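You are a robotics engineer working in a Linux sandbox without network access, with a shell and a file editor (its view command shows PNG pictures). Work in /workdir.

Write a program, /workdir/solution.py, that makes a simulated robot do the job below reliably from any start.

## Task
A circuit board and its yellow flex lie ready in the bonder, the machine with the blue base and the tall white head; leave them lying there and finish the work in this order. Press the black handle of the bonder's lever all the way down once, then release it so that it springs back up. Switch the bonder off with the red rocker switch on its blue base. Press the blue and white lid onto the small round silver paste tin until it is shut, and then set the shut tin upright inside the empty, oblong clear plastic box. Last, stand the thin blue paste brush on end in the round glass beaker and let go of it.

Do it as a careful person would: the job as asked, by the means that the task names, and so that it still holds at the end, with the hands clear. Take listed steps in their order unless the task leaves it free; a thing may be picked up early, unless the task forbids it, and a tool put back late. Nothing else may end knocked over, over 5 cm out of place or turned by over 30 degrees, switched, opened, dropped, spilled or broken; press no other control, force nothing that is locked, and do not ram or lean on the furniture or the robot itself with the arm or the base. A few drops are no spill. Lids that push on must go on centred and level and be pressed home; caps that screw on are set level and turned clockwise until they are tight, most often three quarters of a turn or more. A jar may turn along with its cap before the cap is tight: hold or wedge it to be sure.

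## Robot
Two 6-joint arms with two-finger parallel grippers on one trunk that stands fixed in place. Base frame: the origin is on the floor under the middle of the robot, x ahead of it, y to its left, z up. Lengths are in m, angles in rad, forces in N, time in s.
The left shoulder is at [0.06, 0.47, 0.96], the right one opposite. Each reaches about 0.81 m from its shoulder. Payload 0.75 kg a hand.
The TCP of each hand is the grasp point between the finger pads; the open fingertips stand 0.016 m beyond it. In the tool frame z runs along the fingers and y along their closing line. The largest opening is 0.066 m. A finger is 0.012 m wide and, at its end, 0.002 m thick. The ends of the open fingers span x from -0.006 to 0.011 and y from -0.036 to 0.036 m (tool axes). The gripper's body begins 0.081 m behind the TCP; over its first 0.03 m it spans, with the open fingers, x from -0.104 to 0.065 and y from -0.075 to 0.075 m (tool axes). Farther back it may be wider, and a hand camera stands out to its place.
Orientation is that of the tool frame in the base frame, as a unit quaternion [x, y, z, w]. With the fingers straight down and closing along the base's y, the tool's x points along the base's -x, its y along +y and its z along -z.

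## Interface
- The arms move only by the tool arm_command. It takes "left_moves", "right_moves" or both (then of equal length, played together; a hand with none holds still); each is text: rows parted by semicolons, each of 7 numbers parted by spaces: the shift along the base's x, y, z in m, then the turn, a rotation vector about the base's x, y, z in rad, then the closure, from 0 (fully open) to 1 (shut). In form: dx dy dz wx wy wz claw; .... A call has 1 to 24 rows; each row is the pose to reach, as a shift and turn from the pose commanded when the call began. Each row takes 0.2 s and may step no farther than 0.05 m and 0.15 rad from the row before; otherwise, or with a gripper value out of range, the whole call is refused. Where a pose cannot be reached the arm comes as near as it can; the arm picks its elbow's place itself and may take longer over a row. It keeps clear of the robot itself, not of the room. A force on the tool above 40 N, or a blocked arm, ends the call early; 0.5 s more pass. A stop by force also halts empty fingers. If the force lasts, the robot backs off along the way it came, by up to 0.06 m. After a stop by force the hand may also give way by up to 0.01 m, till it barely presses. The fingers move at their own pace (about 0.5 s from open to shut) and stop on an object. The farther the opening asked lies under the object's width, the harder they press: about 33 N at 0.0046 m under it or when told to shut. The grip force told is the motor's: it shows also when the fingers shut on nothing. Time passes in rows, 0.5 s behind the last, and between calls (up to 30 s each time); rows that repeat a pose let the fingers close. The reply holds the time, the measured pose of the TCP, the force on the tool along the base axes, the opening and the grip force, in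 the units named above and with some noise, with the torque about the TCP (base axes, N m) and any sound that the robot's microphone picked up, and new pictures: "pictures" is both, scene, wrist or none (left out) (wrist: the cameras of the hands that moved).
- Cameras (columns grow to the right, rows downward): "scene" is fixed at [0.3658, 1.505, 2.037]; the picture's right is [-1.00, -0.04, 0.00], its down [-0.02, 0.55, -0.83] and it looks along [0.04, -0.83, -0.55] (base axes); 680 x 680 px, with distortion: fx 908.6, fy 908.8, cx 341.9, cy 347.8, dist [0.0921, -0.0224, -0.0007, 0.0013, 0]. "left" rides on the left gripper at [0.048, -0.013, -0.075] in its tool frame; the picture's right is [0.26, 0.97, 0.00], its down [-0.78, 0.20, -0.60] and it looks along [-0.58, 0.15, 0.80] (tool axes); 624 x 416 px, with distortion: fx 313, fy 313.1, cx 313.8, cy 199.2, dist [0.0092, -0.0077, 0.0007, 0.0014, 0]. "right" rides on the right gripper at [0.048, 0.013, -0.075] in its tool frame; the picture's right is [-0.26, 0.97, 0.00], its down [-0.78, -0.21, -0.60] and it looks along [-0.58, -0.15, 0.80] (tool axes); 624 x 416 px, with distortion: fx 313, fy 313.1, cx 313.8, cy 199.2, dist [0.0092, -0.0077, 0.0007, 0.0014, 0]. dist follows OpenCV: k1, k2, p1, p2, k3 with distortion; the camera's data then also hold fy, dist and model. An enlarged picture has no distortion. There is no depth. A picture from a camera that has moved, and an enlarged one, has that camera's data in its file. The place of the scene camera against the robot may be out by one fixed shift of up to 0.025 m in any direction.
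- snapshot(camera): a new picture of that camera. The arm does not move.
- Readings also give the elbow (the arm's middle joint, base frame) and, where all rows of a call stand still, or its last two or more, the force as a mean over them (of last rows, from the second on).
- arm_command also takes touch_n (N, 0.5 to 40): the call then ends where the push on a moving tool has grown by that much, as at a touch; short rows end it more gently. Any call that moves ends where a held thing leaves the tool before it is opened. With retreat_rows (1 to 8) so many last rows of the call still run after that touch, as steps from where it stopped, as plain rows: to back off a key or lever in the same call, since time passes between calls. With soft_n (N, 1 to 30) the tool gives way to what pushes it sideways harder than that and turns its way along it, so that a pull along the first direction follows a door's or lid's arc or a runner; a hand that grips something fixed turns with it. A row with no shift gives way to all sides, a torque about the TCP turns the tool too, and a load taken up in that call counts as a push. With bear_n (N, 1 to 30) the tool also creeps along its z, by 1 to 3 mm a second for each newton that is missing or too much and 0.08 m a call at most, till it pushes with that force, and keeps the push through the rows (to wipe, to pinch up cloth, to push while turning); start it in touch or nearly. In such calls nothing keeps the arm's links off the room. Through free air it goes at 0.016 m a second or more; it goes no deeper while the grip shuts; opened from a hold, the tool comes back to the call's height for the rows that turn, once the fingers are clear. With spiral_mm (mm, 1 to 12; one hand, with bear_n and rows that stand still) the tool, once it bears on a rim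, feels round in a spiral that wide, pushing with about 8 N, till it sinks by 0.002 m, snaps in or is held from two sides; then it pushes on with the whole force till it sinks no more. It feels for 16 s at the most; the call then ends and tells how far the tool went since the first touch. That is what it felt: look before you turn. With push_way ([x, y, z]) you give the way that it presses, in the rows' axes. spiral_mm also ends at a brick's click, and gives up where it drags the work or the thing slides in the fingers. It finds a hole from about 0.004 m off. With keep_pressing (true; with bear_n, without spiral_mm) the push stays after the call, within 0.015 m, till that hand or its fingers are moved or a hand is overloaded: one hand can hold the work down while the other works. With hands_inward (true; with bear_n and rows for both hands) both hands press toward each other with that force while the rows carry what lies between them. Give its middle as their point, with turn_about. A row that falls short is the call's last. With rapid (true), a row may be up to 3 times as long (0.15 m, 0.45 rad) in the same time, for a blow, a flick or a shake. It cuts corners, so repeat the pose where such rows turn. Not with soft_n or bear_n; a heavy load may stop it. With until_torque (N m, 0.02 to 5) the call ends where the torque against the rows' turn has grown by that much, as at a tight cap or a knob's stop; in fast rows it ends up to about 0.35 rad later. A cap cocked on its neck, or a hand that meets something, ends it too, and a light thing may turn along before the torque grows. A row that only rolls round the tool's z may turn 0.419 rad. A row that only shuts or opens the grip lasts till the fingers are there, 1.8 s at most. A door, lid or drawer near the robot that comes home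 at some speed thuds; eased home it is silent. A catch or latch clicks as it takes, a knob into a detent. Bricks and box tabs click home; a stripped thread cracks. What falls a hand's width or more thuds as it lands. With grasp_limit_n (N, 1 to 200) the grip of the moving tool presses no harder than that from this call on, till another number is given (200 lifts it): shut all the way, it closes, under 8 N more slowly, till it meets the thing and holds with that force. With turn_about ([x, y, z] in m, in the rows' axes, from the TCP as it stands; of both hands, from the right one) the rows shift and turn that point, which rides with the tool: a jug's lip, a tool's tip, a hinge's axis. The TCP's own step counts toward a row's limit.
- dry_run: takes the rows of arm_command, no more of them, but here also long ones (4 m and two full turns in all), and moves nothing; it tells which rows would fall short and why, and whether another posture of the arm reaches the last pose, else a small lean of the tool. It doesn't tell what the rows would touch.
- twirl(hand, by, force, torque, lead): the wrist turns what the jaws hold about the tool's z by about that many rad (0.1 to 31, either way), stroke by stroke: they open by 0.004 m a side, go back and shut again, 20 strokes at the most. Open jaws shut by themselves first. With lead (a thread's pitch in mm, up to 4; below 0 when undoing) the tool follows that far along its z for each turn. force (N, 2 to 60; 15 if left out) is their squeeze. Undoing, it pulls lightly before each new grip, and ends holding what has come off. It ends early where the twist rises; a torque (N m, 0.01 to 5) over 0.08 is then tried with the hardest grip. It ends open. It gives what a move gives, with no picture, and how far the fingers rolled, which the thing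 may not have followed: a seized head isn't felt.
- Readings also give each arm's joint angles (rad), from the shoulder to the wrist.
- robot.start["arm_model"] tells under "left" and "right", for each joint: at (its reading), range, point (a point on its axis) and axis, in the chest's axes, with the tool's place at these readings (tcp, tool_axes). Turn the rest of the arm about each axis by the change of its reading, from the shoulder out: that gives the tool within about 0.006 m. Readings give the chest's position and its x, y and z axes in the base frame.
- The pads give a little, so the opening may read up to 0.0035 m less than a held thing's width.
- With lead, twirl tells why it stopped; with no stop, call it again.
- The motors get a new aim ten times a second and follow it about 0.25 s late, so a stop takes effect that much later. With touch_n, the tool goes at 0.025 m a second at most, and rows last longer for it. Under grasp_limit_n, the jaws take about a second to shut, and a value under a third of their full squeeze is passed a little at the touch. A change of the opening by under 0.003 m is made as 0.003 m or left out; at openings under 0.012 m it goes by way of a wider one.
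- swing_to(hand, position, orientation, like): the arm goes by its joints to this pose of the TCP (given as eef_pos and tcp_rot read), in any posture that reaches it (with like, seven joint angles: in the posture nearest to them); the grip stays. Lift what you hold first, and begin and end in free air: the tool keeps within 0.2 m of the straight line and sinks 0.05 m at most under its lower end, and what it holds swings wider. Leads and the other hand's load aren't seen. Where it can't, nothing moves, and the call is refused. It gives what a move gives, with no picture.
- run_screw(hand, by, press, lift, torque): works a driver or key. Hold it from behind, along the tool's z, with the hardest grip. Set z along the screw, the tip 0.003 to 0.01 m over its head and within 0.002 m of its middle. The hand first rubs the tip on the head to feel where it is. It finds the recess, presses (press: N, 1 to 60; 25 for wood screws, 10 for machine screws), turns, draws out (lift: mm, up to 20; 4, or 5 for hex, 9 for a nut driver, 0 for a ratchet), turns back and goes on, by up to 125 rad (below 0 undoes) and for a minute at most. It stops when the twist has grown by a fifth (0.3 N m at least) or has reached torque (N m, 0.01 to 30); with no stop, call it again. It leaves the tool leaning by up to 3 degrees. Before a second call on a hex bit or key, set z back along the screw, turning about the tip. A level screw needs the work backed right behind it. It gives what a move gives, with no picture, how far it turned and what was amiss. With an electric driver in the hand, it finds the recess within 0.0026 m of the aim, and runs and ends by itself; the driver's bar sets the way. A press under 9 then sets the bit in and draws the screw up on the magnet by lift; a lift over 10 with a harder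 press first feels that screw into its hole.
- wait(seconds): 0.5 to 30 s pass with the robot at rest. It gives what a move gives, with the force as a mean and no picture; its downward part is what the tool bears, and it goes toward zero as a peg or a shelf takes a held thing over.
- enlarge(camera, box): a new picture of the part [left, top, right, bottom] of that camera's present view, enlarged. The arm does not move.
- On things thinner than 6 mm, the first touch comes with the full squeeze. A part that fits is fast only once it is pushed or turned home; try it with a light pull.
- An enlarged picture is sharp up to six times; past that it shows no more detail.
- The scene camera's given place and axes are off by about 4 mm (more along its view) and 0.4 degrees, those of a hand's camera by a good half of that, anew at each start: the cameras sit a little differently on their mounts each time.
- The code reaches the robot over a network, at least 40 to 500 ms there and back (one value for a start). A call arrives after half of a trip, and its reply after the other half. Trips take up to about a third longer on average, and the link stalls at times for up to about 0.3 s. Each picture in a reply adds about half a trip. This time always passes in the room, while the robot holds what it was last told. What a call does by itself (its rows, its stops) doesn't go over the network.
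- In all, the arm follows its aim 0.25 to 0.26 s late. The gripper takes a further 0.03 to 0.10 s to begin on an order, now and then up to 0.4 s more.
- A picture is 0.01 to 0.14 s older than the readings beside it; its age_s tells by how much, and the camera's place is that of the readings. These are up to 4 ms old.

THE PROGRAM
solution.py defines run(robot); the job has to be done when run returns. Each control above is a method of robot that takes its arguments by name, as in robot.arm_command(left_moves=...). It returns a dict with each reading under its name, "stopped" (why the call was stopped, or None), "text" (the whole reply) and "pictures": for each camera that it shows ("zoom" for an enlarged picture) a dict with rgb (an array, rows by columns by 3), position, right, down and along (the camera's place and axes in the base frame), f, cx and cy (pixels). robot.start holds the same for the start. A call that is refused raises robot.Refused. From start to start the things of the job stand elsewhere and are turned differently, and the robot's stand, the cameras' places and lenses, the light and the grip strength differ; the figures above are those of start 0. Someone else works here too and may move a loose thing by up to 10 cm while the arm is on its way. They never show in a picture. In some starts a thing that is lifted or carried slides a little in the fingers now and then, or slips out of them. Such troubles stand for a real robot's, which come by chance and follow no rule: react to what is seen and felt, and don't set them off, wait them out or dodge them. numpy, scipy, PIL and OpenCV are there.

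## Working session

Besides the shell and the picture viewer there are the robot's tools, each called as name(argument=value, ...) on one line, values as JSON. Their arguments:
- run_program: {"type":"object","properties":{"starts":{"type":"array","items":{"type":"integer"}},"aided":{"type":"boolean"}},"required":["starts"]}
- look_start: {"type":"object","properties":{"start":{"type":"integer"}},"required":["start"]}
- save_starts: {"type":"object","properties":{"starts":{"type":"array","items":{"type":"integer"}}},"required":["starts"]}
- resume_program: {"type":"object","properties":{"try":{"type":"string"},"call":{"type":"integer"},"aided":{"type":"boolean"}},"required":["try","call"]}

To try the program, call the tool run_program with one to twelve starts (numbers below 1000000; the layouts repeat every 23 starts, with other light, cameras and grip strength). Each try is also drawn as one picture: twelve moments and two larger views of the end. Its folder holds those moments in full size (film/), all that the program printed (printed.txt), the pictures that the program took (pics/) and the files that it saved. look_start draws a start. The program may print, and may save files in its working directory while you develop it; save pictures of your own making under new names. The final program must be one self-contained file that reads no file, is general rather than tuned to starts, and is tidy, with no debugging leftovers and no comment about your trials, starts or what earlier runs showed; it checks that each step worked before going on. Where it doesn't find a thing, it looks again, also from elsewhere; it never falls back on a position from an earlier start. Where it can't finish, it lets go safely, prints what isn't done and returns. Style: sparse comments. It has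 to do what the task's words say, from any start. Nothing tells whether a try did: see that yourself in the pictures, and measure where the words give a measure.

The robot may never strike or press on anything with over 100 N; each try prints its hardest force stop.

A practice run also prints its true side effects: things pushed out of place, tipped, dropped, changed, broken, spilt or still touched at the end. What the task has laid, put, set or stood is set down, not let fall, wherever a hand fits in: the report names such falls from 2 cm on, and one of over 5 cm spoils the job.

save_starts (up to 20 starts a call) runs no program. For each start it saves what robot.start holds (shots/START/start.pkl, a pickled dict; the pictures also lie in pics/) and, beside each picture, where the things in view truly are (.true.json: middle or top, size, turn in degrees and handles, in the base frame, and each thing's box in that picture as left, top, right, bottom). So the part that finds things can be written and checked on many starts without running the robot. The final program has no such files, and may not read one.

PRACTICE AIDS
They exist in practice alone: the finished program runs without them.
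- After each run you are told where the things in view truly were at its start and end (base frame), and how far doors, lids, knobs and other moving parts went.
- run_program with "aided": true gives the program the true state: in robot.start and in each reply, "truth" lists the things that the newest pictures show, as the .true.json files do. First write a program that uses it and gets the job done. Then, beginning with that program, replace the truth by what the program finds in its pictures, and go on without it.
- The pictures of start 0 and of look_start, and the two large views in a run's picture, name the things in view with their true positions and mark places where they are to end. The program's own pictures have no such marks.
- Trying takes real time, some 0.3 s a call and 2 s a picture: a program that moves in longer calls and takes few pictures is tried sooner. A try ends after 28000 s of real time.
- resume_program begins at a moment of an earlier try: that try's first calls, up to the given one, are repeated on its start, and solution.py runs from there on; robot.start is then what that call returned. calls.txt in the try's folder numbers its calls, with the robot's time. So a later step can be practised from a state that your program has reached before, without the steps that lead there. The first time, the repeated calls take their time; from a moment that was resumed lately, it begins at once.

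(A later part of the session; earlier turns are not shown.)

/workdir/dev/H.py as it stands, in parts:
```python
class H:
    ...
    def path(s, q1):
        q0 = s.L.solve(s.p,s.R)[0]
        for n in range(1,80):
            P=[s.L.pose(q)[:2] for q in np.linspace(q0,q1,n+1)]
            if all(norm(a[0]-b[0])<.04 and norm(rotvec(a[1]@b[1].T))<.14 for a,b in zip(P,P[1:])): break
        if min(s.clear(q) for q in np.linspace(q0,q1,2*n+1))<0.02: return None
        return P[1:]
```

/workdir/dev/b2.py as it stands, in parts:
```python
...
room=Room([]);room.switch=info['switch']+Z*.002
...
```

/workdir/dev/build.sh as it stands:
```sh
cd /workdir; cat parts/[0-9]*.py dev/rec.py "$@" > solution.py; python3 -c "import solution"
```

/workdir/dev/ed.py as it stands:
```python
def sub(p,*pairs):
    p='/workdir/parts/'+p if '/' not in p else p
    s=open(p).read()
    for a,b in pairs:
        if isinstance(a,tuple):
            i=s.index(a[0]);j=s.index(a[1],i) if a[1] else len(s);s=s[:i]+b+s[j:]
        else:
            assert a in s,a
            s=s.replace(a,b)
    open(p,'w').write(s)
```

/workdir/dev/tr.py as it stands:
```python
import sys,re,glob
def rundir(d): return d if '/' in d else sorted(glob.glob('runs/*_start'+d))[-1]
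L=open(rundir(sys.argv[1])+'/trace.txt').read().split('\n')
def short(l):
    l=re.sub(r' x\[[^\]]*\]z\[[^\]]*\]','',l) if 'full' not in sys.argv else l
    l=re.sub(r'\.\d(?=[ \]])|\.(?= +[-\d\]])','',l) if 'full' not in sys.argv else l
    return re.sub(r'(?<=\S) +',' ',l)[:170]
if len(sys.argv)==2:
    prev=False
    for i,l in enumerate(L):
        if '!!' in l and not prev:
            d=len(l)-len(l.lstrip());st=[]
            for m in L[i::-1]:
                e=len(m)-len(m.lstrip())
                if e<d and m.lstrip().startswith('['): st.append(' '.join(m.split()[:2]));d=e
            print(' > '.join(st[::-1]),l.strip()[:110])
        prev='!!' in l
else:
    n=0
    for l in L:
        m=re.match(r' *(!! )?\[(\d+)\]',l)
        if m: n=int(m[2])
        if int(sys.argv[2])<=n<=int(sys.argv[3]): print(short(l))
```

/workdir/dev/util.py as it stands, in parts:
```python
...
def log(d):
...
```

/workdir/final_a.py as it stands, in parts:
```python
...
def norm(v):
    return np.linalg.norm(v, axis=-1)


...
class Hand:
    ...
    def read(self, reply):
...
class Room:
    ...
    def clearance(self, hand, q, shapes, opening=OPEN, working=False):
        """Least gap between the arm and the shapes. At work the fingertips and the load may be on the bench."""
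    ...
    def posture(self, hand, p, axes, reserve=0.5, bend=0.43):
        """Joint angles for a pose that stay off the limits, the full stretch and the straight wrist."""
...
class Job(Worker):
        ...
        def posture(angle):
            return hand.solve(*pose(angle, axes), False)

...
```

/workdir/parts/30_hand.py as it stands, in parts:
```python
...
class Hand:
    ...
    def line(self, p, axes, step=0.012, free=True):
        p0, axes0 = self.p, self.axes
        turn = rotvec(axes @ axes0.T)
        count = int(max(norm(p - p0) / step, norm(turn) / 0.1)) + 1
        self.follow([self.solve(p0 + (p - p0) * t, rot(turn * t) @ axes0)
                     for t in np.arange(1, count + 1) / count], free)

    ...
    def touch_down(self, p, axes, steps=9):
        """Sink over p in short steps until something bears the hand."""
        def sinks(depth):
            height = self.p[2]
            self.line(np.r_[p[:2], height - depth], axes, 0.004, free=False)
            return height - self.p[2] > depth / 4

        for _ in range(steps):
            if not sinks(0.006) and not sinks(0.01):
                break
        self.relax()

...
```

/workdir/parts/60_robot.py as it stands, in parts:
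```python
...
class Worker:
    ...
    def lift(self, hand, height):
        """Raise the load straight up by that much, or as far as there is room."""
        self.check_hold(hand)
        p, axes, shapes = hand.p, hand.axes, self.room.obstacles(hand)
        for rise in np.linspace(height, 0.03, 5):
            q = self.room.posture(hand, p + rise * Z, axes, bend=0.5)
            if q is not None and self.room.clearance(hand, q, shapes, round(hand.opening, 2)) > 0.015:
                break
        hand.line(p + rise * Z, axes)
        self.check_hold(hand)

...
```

run_program(starts=[700015])

```text
start 700015: the program ran to its end; ended at 375 s after 229 calls; force stops 1, the hardest at 47 N; side effects: none; picture: runs/039_start700015/film.png
truly, at the start (base frame, m): bonder lever middle [0.488, 0.265, 1.205], turned to -0.0 degrees (shut 0.0, open 62.0); bonder heater switch middle [0.475, 0.54, 0.906], turned to 9.0 degrees (shut -9.0, open 9.0); bonding paste tin middle [0.37, 0.168, 0.858], turned 84.0 degrees; chip box top [0.296, 0.407, 0.854], turned 80.0 degrees; paste brush middle [0.245, 0.035, 0.855], turned -75.0 degrees; lab beaker middle [0.359, -0.061, 0.897], turned -174.0 degrees; lidded parts box middle [0.296, 0.407, 0.88], turned 80.0 degrees; bonder head middle [0.56, 0.35, 1.021], slid to 0.0 (shut 0.0, open 0.043); hot bar middle [0.56, 0.35, 0.976], slid to -0.0 (shut 0.0, open 0.003); driver flex middle [0.542, 0.363, 0.913], turned -90.0 degrees; middle of the flex middle [0.542, 0.35, 0.913], turned to 0.0 degrees (shut 0.0, open 80.0); test button middle [0.506, -0.325, 0.894], slid to -0.0 (shut 0.0, open 0.003); preheater dial middle [0.461, -0.65, 0.884], turned to 0.0 degrees (shut 0.0, open 270.0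); curled end of the flex middle [0.542, 0.337, 0.915], turned to 1.3 degrees (shut 0.0, open 80.0); bonder middle [0.583, 0.35, 1.03], turned -90.0 degrees; SB-3227 source board middle [0.568, 0.35, 0.913], turned -90.0 degrees
truly, at the end (base frame, m): bonder lever middle [0.488, 0.265, 1.205], turned to -0.0 degrees (shut 0.0, open 62.0); bonder heater switch middle [0.475, 0.54, 0.906], turned to -9.0 degrees (shut -9.0, open 9.0); chip box top [0.299, 0.411, 0.854], turned 80.0 degrees; paste brush middle [0.389, -0.057, 0.95], turned 20.0 degrees; lab beaker middle [0.359, -0.061, 0.897], turned -174.0 degrees; lidded parts box middle [0.299, 0.411, 0.88], turned 80.0 degrees; paste tin lid middle [0.297, 0.406, 0.869], turned -91.0 degrees; bonder head middle [0.56, 0.35, 1.021], slid to 0.0 (shut 0.0, open 0.043); driver flex middle [0.542, 0.363, 0.913], turned -90.0 degrees; middle of the flex middle [0.542, 0.35, 0.913], turned to 0.0 degrees (shut 0.0, open 80.0); preheater dial middle [0.461, -0.65, 0.884], turned to 0.0 degrees (shut 0.0, open 270.0); curled end of the flex middle [0.542, 0.337, 0.915], turned to 1.3 degrees (shut 0.0, open 80.0); test button middle [0.506, -0.325, 0.894], slid to -0.0 (shut 0.0, open 0.003); bonder middle [0.583, 0.35, 1.03], turned -90.0 degrees; SB-3227 source board middle [0.568, 0.35, 0.913], turned -90.0 degrees; job card middle [0.3, -0.73, 0.85], turned -87.0 degrees
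truly, parts that move: bonder lever turns from 0 (shut) to 62 (open) degrees: -0 at the start, -0 to 62 on the way, -0 at the end; bonder heater switch turns from -9 (shut) to 9 (open) degrees: 9 at the start, -9 to 9 on the way, -9 at the end; bonder head slides from 0 (shut) to 43 (open) mm: 0 at the start, 0 to 43 on the way, 0 at the end; hot bar slides from 0 (shut) to 3 (open) mm: -0 at the start, -0 to 0.9 on the way, -0 at the end; middle of the flex turns from 0 (shut) to 80 (open) degrees: 0 at the start, 0 to 0 on the way, 0 at the end; test button slides from 0 (shut) to 3 (open) mm: -0 at the start, -0 to -0 on the way, -0 at the end; preheater dial turns from 0 (shut) to 270 (open) degrees: 0 at the start, 0 to 0 on the way, 0 at the end; curled end of the flex turns from 0 (shut) to 80 (open) degrees: 1.3 at the start, 1.3 to 1.3 on the way, 1.3 at the end
Trouble: left arm: stopped in row 5 (left hand): the force on the tool passed its limit at 47 N (the readings are from after the stop); the commanded pose is now the measured one
All steps are done.
```

```bash
cd /workdir && export PYTHONPATH=$PYTHONPATH:dev && python3 dev/tr.py 700015 | cut -c1-200; python3 dev/tr.py 700015 122 142 | cut -c1-200; cat > dev/td.py <<'EOF'
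from see import *
d=rundir(sys.argv[1]);a,b=map(int,sys.argv[2:4]);side=sys.argv[4] if len(sys.argv)>4 else 'left'
for n,name,kw,r in log(d):
    if a<=n<=b and name=='arm_command':
        rows=np.array([[float(v) for v in row.split()] for row in kw.get(side+'_moves','0 0 0 0 0 0 0').split(';')])
        print(n,len(rows),np.round(rows[-1,:3]*1000,1),'p',np.round(np.array(r[side+'_eef_pos'])*1000,1),'F',r.get(side+'_mean force',r[side+'_contact_force']),'q',np.round(r[side+'_joint angles'],3).tolist(),r[side+'_opening'],r['stopped'] and r['stopped'][:30],r.get('heard'))
EOF
python3 dev/td.py 700015 125 145; echo; python3 dev/td.py 700015 174 188
```

```text
[108] box_tin > [132] set_down !! [138] Trouble('left arm: stopped in row 5 (left hand): the force on the tool passed its limit at 47 N (the 
   [123] lift left 0.070
    -> None held ([362 171 919]) hold [ 4 -0 18] 0.0543 snap
   -> None held ([362 171 919]) hold [ 4 -0 18] 0.0543 snap
  -> left
 [124] remeasure left
  -> None held ([362 172 920]) hold [ 4 -0 17] 0.0543 snap
 [126] bring left box .
  [126] carry left (([292 409 929]) ([292 409 854]))
   [126] travel left q-0.30,-0.29,2.27,-0.00,1.16,0.09
    -> None held ([291 409 933]) hold [ 4 -0 17] 0.0543 snap
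   -> None held ([291 409 933]) hold [ 4 -0 17] 0.0543 snap
  [127] lift left 0.030
   -> None held ([290 409 965]) hold [ 4 -0 17] 0.0543 snap
  [128] still_there left box 0.150 0.025
   [128] inspect left box 0.150
    [128] examine left box 0.150
     -> ([291 410 849] 1.384) held ([290 409 965]) hold [ 4 -0 17] 0.0543 snap
    -> ([291 410 849] 1.384) held ([290 409 965]) hold [ 4 -0 17] 0.0543 snap
   -> True held ([290 409 965]) hold [ 4 -0 17] 0.0543 snap
  -> (([291 410 928]) ([291 410 853])) held ([290 409 965]) hold [ 4 -0 17] 0.0543 snap
 [129] line_up left [291 410 928] 0.002
  [129] remeasure left
   -> None held ([290 409 965]) hold [ 4 -0 17] 0.0543 snap
  [131] remeasure left
   -> None held ([293 411 929]) hold [ 4 -0 17] 0.0543 snap
  -> None held ([293 411 929]) hold [ 4 -0 17] 0.0543 snap
 [132] set_down left ([291 410 853]) 0.085
  !! [138] Trouble('left arm: stopped in row 5 (left hand): the force on the tool passed its limit at 47 N (the readings are from after the stop); the commanded pose is n
 !! [138] Trouble('left arm: stopped in row 5 (left hand): the force on the tool passed its limit at 47 N (the readings are from after the stop); the commanded pose is no
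[138] recover
 [138] put_aside left
  [138] lift left 0.058
   -> None held ([296 408 883]) hold [ 4 -0 17] 0.053 snap
  [139] carry left (([370 292 884]) ([370 292 849]))
   [139] travel left q-0.54,0.16,1.93,-0.00,1.05,-0.14
    -> None held ([371 291 886]) hold [ 4 -0 17] 0.053 snap
   -> None held ([371 291 886]) hold [ 4 -0 17] 0.053 snap
  [140] set_down left ([370 292 849])
127 17 [-72.  241.2   5.4] p [300.1 406.  952.2] F [-3.3, 1.3, -0.3] q [0.295, -0.305, 0.0, 2.26, -0.047, 1.169, -0.08] 0.0543 None None
128 6 [-1.4  0.7 32.7] p [299.  406.8 984.1] F [-0.6, -0.4, -2.4] q [0.295, -0.346, 0.0, 2.183, -0.047, 1.288, -0.082] 0.0543 None None
131 7 [  1.6   0.5 -36.6] p [302.2 407.6 947.5] F [2.2, -0.9, -0.5] q [0.29, -0.288, 0.0, 2.262, -0.051, 1.157, -0.084] 0.0543 None None
133 9 [ -0.   -1.7 -62.2] p [300.3 404.6 884.9] F [-2.9, -0.5, -1.0] q [0.298, -0.171, 0.0, 2.389, -0.051, 0.913, -0.075] 0.0543 None None
134 5 [ 0.4  0.3 -6.3] p [300.8 404.7 877.9] F [-1.2, -1.1, -1.3] q [0.295, -0.152, 0.0, 2.398, -0.049, 0.887, -0.08] 0.0543 None None
135 5 [ 0.  -0.2 -7.1] p [301.  404.7 872.2] F [0.9, -0.5, 3.7] q [0.295, -0.138, 0.0, 2.409, -0.049, 0.859, -0.084] 0.0543 None None
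136 5 [ 0.  -0.2 -5.8] p [302.  404.2 870.2] F [-6.2, 0.9, 11.3] q [0.295, -0.136, 0.0, 2.417, -0.051, 0.838, -0.079] 0.053 None None
137 5 [ 0.  -0.1 -2.1] p [302.3 404.2 870. ] F [-6.9, -0.3, 17.3] q [0.295, -0.136, 0.0, 2.417, -0.051, 0.834, -0.079] 0.053 None None
138 6 [ 0.  -0.1 -4.3] p [302.8 404.  870.4] F [0.4, 1.0, 5.4] q [0.295, -0.14, 0.0, 2.421, -0.052, 0.829, -0.075] 0.053 stopped in row 5 (left hand):  None
139 6 [ 2.4  0.4 34. ] p [305.5 404.1 902. ] F [4.6, -2.2, -1.5] q [0.295, -0.215, 0.0, 2.365, -0.054, 0.948, -0.073] 0.053 None None
140 17 [  77.4 -118.6    4. ] p [382.3 285.4 904.8] F [-1.3, -0.2, -2.4] q [0.543, 0.152, 0.0, 1.916, -0.049, 1.058, 0.159] 0.053 None None
141 5 [ -0.3  -0.1 -22.1] p [381.3 286.5 880.6] F [-3.0, 1.9, -3.2] q [0.543, 0.194, 0.0, 1.951, -0.052, 0.988, 0.155] 0.053 None None
142 5 [-0.  -0.3 -6.6] p [381.6 286.  874.1] F [2.1, -1.6, -2.8] q [0.543, 0.204, 0.0, 1.962, -0.052, 0.965, 0.155] 0.053 None None
143 5 [ 0.  -0.2 -6.5] p [381.3 286.7 867.7] F [-4.2, 1.9, -1.8] q [0.541, 0.215, 0.0, 1.972, -0.052, 0.942, 0.155] 0.053 None None
144 5 [ 0.  -0.2 -6.4] p [381.9 286.2 865.7] F [0.8, -0.2, 11.1] q [0.543, 0.218, 0.0, 1.974, -0.054, 0.932, 0.161] 0.053 None None
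145 5 [ 0.  -0.1 -2. ] p [382.  286.3 865.7] F [-1.4, -1.1, 13.6] q [0.541, 0.218, 0.0, 1.976, -0.054, 0.93, 0.161] 0.053 None None

176 4 [-1.6  1.3 -1.6] p [300.7 407.1 948.4] F [3.5, -2.2, 1.2] q [0.288, -0.3, 0.0, 2.269, -0.045, 1.154, 0.089] 0.0536 None None
178 9 [  0.3  -1.3 -61.9] p [299.1 407.1 886. ] F [-2.7, -0.2, -4.1] q [0.286, -0.178, 0.0, 2.395, -0.045, 0.916, 0.079] 0.0536 None None
179 5 [ 0.6 -0.6 -6.2] p [300.4 405.7 879.2] F [8.6, -2.5, -1.4] q [0.291, -0.155, 0.0, 2.398, -0.047, 0.89, 0.084] 0.0536 None None
180 5 [ 0.  -0.2 -6.8] p [300.5 405.7 874.1] F [-4.2, 2.0, 1.1] q [0.29, -0.147, 0.0, 2.41, -0.045, 0.864, 0.086] 0.0536 None None
181 5 [ 0.  -0.1 -5.1] p [301.6 405.4 872.6] F [-5.5, 1.1, 8.5] q [0.291, -0.147, 0.0, 2.417, -0.049, 0.843, 0.086] 0.0536 None None
182 5 [ 0.  -0.  -1.6] p [302.5 405.  871.1] F [-3.4, 2.8, 12.1] q [0.291, -0.141, 0.0, 2.419, -0.051, 0.836, 0.089] 0.0534 None None
183 6 [-0.  -0.2 -5.6] p [303.6 405.3 870.1] F [-0.9, 0.5, 27.7] q [0.29, -0.14, 0.0, 2.423, -0.052, 0.822, 0.089] 0.052 None None
184 4 [2.8 0.1 9.2] p [303.6 405.1 870.5] F [0.99, -0.03, 4.32] q [0.291, -0.141, 0.0, 2.423, -0.054, 0.824, 0.094] 0.052 None None
185 3 [0. 0. 0.] p [303.4 403.5 870.6] F [5.51, -4.31, 5.03] q [0.293, -0.141, 0.0, 2.423, -0.047, 0.822, 0.096] 0.0655 None None
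186 11 [-2.8  2.4 86.2] p [300.9 407.3 956.7] F [-3.9, 2.6, -1.9] q [0.293, -0.328, 0.0, 2.264, -0.052, 1.162, 0.094] 0.066 None None
```

```bash
cd /workdir && export PYTHONPATH=$PYTHONPATH:dev && cat > dev/td2.py <<'EOF'
from see import *
import re
res=[]
for d in sorted(glob.glob('runs/03[5-9]_start*')):
    if not os.path.exists(d+'/log.pkl'): continue
    L=[e for e in log(d) if e[1]=='arm_command'];T=open(d+'/trace.txt').read()
    sh=log(d)[0][3]
    marks=[(int(n),w) for n,w in re.findall(r'\[(\d+)\] (\w+)',T)]
    for n,name,kw,r in L:
        side='left' if 'left_moves' in kw else 'right'
        F=np.array(r.get(side+'_mean force',r[side+'_contact_force']))
        what=[w for m,w in marks if m<n and w in('set_down','pick','press_home','work_lever','switch_off','stand_brush','travel','let_go','lift','watch_brush','line_up','see_handle')]
        top=[w for m,w in marks if m<n and w in('work_lever','switch_off','stand_brush','shut_tin','box_tin')]
        p=np.array(r[side+'_eef_pos']);s=np.array(sh['chest position'])+sh['arm_model'][side]['point'][1]
        if norm(F)>14 and top: res.append((top[-1],what[-1],round(norm((p-s)[:2]),2),round(norm(F)),d[5:],n))
best={}
for t,w,reach,F,d,n in res:
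    k=(t,w,d,round(reach/0.05))
    if F>best.get(k,(0,0))[1]: best[k]=(reach,F,n)
groups={}
for (t,w,d,_),(reach,F,n) in best.items(): groups.setdefault((t,w),[]).append((float(reach),F))
for k,v in groups.items(): print(k,sorted(v))
EOF
python3 dev/td2.py
```

```text
('work_lever', 'travel') [(0.45, 24), (0.45, 25), (0.45, 26), (0.51, 23), (0.51, 24), (0.52, 14), (0.52, 15), (0.52, 16), (0.52, 20), (0.53, 16), (0.53, 16), (0.53, 20), (0.54, 18), (0.54, 26), (0.56, 25), (0.58, 25), (0.58, 26), (0.58, 27), (0.59, 23), (0.59, 26), (0.59, 26), (0.6, 24), (0.63, 24), (0.63, 26)]
('shut_tin', 'travel') [(0.41, 16), (0.52, 18), (0.54, 17), (0.54, 18), (0.54, 20), (0.54, 24), (0.56, 17), (0.58, 19), (0.58, 20), (0.59, 15), (0.59, 17), (0.6, 15), (0.6, 19), (0.6, 20), (0.61, 16), (0.62, 16), (0.63, 23), (0.65, 22), (0.67, 22), (0.68, 16), (0.68, 17), (0.7, 19), (0.7, 25), (0.71, 22)]
('shut_tin', 'press_home') [(0.43, 16), (0.44, 18), (0.44, 20), (0.44, 25), (0.44, 32), (0.5, 17), (0.5, 19), (0.51, 16), (0.54, 17), (0.56, 20), (0.56, 24), (0.63, 27), (0.66, 23), (0.68, 28), (0.7, 26), (0.71, 24)]
('box_tin', 'travel') [(0.24, 16), (0.41, 20), (0.44, 19), (0.44, 22), (0.47, 23), (0.49, 25), (0.5, 14), (0.51, 14), (0.53, 19), (0.54, 17), (0.56, 22), (0.56, 27), (0.56, 31), (0.56, 32), (0.57, 23), (0.58, 29)]
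('stand_brush', 'travel') [(0.24, 14), (0.24, 14), (0.24, 15), (0.24, 15), (0.24, 15), (0.24, 15), (0.24, 15), (0.41, 16), (0.41, 18), (0.43, 23), (0.46, 17), (0.47, 19), (0.47, 19), (0.49, 16), (0.49, 21), (0.5, 27), (0.51, 20), (0.51, 30), (0.52, 17), (0.52, 19), (0.52, 21), (0.52, 22), (0.52, 22), (0.54, 26), (0.55, 18), (0.56, 21), (0.56, 21), (0.57, 15), (0.57, 23), (0.57, 26), (0.58, 19), (0.58, 25), (0.59, 25), (0.6, 23), (0.6, 23), (0.61, 25), (0.62, 22), (0.66, 18)]
('shut_tin', 'lift') [(0.61, 20), (0.61, 21), (0.62, 20), (0.66, 21), (0.66, 22), (0.67, 23)]
('shut_tin', 'set_down') [(0.39, 15), (0.46, 16)]
('stand_brush', 'lift') [(0.56, 20), (0.56, 25), (0.57, 14), (0.58, 19), (0.58, 21), (0.6, 19), (0.62, 18), (0.62, 26), (0.66, 16)]
('shut_tin', 'line_up') [(0.64, 18), (0.68, 20), (0.7, 21), (0.71, 23)]
('box_tin', 'lift') [(0.55, 27), (0.57, 16), (0.57, 22)]
('shut_tin', 'let_go') [(0.46, 15)]
('box_tin', 'set_down') [(0.25, 22), (0.25, 28), (0.26, 25), (0.37, 18), (0.37, 19), (0.38, 15), (0.39, 15), (0.43, 15), (0.46, 16)]
('switch_off', 'travel') [(0.49, 17), (0.51, 15), (0.51, 15), (0.51, 17), (0.54, 19), (0.56, 20)]
```

```bash
cd /workdir && export PYTHONPATH=$PYTHONPATH:dev && python3 - <<'EOF'
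from ed import sub
sub('30_hand.py',
('''        """Sink over p in short steps until something bears the hand."""
''','''        """Sink over p in short steps until something bears the hand. A folded arm is stiffer, and probes less deep."""
'''),
('''        for _ in range(steps):
            if not sinks(0.006) and not sinks(0.01):
''','''        probe = np.clip(norm((p - self.arm.shoulder)[:2]) / 42, 0.006, 0.01)
        for _ in range(steps):
            if not sinks(0.006) and not sinks(probe):
'''))
sub('60_robot.py',
('''        for rise in np.linspace(height, 0.03, 5):
            q = self.room.posture(hand, p + rise * Z, axes, bend=0.5)
            if q is not None and self.room.clearance(hand, q, shapes, round(hand.opening, 2)) > 0.015:
                break
        hand.line(p + rise * Z, axes)
''','''
        def gap(rise):
            q = self.room.posture(hand, p + rise * Z, axes, bend=0.5)
            return -rise if q is None else min(self.room.clearance(hand, q, shapes, round(hand.opening, 2)), 0.015)

        hand.line(p + max(np.linspace(height, 0.03, 5), key=gap) * Z, axes)
'''))
EOF
sh dev/build.sh dev/trace.py; awk 'length>120' parts/*.py; sed -n '/def lift/,/def check_hold/p' parts/60_robot.py;  sed -n '/def touch_down/,/def grip/p' parts/30_hand.py; python3 -c "import solution"
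```

```text
    def lift(self, hand, height):
        """Raise the load straight up by that much, or as far as there is room."""
        self.check_hold(hand)
        p, axes, shapes = hand.p, hand.axes, self.room.obstacles(hand)

        def gap(rise):
            q = self.room.posture(hand, p + rise * Z, axes, bend=0.5)
            return -rise if q is None else min(self.room.clearance(hand, q, shapes, round(hand.opening, 2)), 0.015)

        hand.line(p + max(np.linspace(height, 0.03, 5), key=gap) * Z, axes)
        self.check_hold(hand)

    def check_hold(self, hand):
    def touch_down(self, p, axes, steps=9):
        """Sink over p in short steps until something bears the hand. A folded arm is stiffer, and probes less deep."""
        def sinks(depth):
            height = self.p[2]
            self.line(np.r_[p[:2], height - depth], axes, 0.004, free=False)
            return height - self.p[2] > depth / 4

        probe = np.clip(norm((p - self.arm.shoulder)[:2]) / 42, 0.006, 0.01)
        for _ in range(steps):
            if not sinks(0.006) and not sinks(probe):
                break
        self.relax()

    def grip(self, opening):
```

run_program(starts=[700015])

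```text
start 700015: the program ran to its end; ended at 326 s after 194 calls; force stops 0; side effects: none; picture: runs/040_start700015/film.png
truly, at the start (base frame, m): bonder lever middle [0.488, 0.265, 1.205], turned to -0.0 degrees (shut 0.0, open 62.0); bonder heater switch middle [0.475, 0.54, 0.906], turned to 9.0 degrees (shut -9.0, open 9.0); bonding paste tin middle [0.37, 0.168, 0.858], turned 84.0 degrees; chip box top [0.296, 0.407, 0.854], turned 80.0 degrees; paste brush middle [0.245, 0.035, 0.855], turned -75.0 degrees; lab beaker middle [0.359, -0.061, 0.897], turned -174.0 degrees; lidded parts box middle [0.296, 0.407, 0.88], turned 80.0 degrees; bonder head middle [0.56, 0.35, 1.021], slid to 0.0 (shut 0.0, open 0.043); hot bar middle [0.56, 0.35, 0.976], slid to -0.0 (shut 0.0, open 0.003); driver flex middle [0.542, 0.363, 0.913], turned -90.0 degrees; middle of the flex middle [0.542, 0.35, 0.913], turned to 0.0 degrees (shut 0.0, open 80.0); test button middle [0.506, -0.325, 0.894], slid to -0.0 (shut 0.0, open 0.003); preheater dial middle [0.461, -0.65, 0.884], turned to 0.0 degrees (shut 0.0, open 270.0); curled end of the flex middle [0.542, 0.337, 0.915], turned to 1.3 degrees (shut 0.0, open 80.0); bonder middle [0.583, 0.35, 1.03], turned -90.0 degrees; SB-3227 source board middle [0.568, 0.35, 0.913], turned -90.0 degrees
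truly, at the end (base frame, m): bonder lever middle [0.488, 0.265, 1.205], turned to -0.0 degrees (shut 0.0, open 62.0); bonder heater switch middle [0.475, 0.54, 0.906], turned to -9.0 degrees (shut -9.0, open 9.0); chip box top [0.297, 0.407, 0.854], turned 80.0 degrees; paste brush middle [0.386, -0.051, 0.95], turned 25.0 degrees; lab beaker middle [0.359, -0.061, 0.897], turned -174.0 degrees; lidded parts box middle [0.297, 0.407, 0.88], turned 80.0 degrees; paste tin lid middle [0.297, 0.406, 0.869], turned 49.0 degrees; bonder head middle [0.56, 0.35, 1.021], slid to 0.0 (shut 0.0, open 0.043); preheater dial middle [0.461, -0.65, 0.884], turned to 0.0 degrees (shut 0.0, open 270.0); test button middle [0.506, -0.325, 0.894], slid to -0.0 (shut 0.0, open 0.003); curled end of the flex middle [0.542, 0.337, 0.915], turned to 1.3 degrees (shut 0.0, open 80.0); bonder middle [0.583, 0.35, 1.03], turned -90.0 degrees; SB-3227 source board middle [0.568, 0.35, 0.913], turned -90.0 degrees; job card middle [0.3, -0.73, 0.85], turned -87.0 degrees; preheater middle [0.577, -0.595, 0.889], turned -90.0 degrees
truly, parts that move: bonder lever turns from 0 (shut) to 62 (open) degrees: -0 at the start, -0 to 62 on the way, -0 at the end; bonder heater switch turns from -9 (shut) to 9 (open) degrees: 9 at the start, -9 to 9 on the way, -9 at the end; bonder head slides from 0 (shut) to 43 (open) mm: 0 at the start, 0 to 43 on the way, 0 at the end; hot bar slides from 0 (shut) to 3 (open) mm: -0 at the start, -0 to 0.9 on the way, -0 at the end; middle of the flex turns from 0 (shut) to 80 (open) degrees: 0 at the start, 0 to 0 on the way, 0 at the end; test button slides from 0 (shut) to 3 (open) mm: -0 at the start, -0 to -0 on the way, -0 at the end; preheater dial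 turns from 0 (shut) to 270 (open) degrees: 0 at the start, 0 to 0 on the way, 0 at the end; curled end of the flex turns from 0 (shut) to 80 (open) degrees: 1.3 at the start, 1.3 to 1.3 on the way, 1.3 at the end
All steps are done.
```

```bash
cd /workdir && export PYTHONPATH=$PYTHONPATH:dev && python3 dev/td.py 700015 133 150 | cut -c1-90; rm -rf parts_bak12 && cp -r parts parts_bak12 && cat parts/[0-9]*.py > solution.py && cp solution.py final_b.py && awk 'length>120' solution.py; md5sum solution.py; python3 -c "import solution"
```

```text
134 3 [0. 0. 0.] p [374.7 164.7 870. ] F [-4.78, 3.98, -0.44] q [0.791, 0.407, 0.0, 1.66, 
135 9 [-1.1  2.1 71. ] p [374.8 165.7 938.6] F [6.8, -7.2, 1.7] q [0.791, 0.318, 0.0, 1.55
138 17 [-73.6 241.2   6.5] p [302.7 406.  953.2] F [-1.0, -1.2, -3.9] q [0.291, -0.298, 0.
139 6 [ 0.4  0.3 32. ] p [301.4 406.3 985. ] F [-2.7, 1.6, -3.8] q [0.291, -0.337, 0.0, 2.
142 7 [ -1.1   0.6 -35.5] p [300.6 406.5 949.6] F [6.1, -3.1, 1.5] q [0.293, -0.293, 0.0, 
144 9 [  0.5  -1.2 -62.3] p [300.9 405.9 886.9] F [3.3, -2.5, -3.7] q [0.291, -0.171, 0.0,
145 5 [-0.  -0.1 -6.3] p [300.6 405.8 880.4] F [3.4, -0.2, -3.6] q [0.291, -0.157, 0.0, 2.
146 5 [ 0.  -0.2 -6.6] p [300.9 405.2 874.6] F [1.5, 1.1, -3.5] q [0.293, -0.141, 0.0, 2.4
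147 5 [ 0.  -0.2 -5.9] p [301.5 404.8 872.7] F [-5.5, 1.6, 8.1] q [0.293, -0.141, 0.0, 2.4
148 5 [ 0.  -0.1 -2. ] p [302.1 404.6 872.4] F [-2.7, 0.7, 14.0] q [0.293, -0.141, 0.0, 2.
149 5 [ 0.  -0.  -0.3] p [302.8 404.3 871. ] F [0.2, -0.7, 12.3] q [0.295, -0.136, 0.0, 2.
150 4 [ 2.1 -0.9  4.8] p [303.  404.2 871.3] F [-0.63, 0.82, 1.37] q [0.295, -0.136, 0.0, 
b951e6a1567e9aca31b7daf56b214c64  solution.py
```

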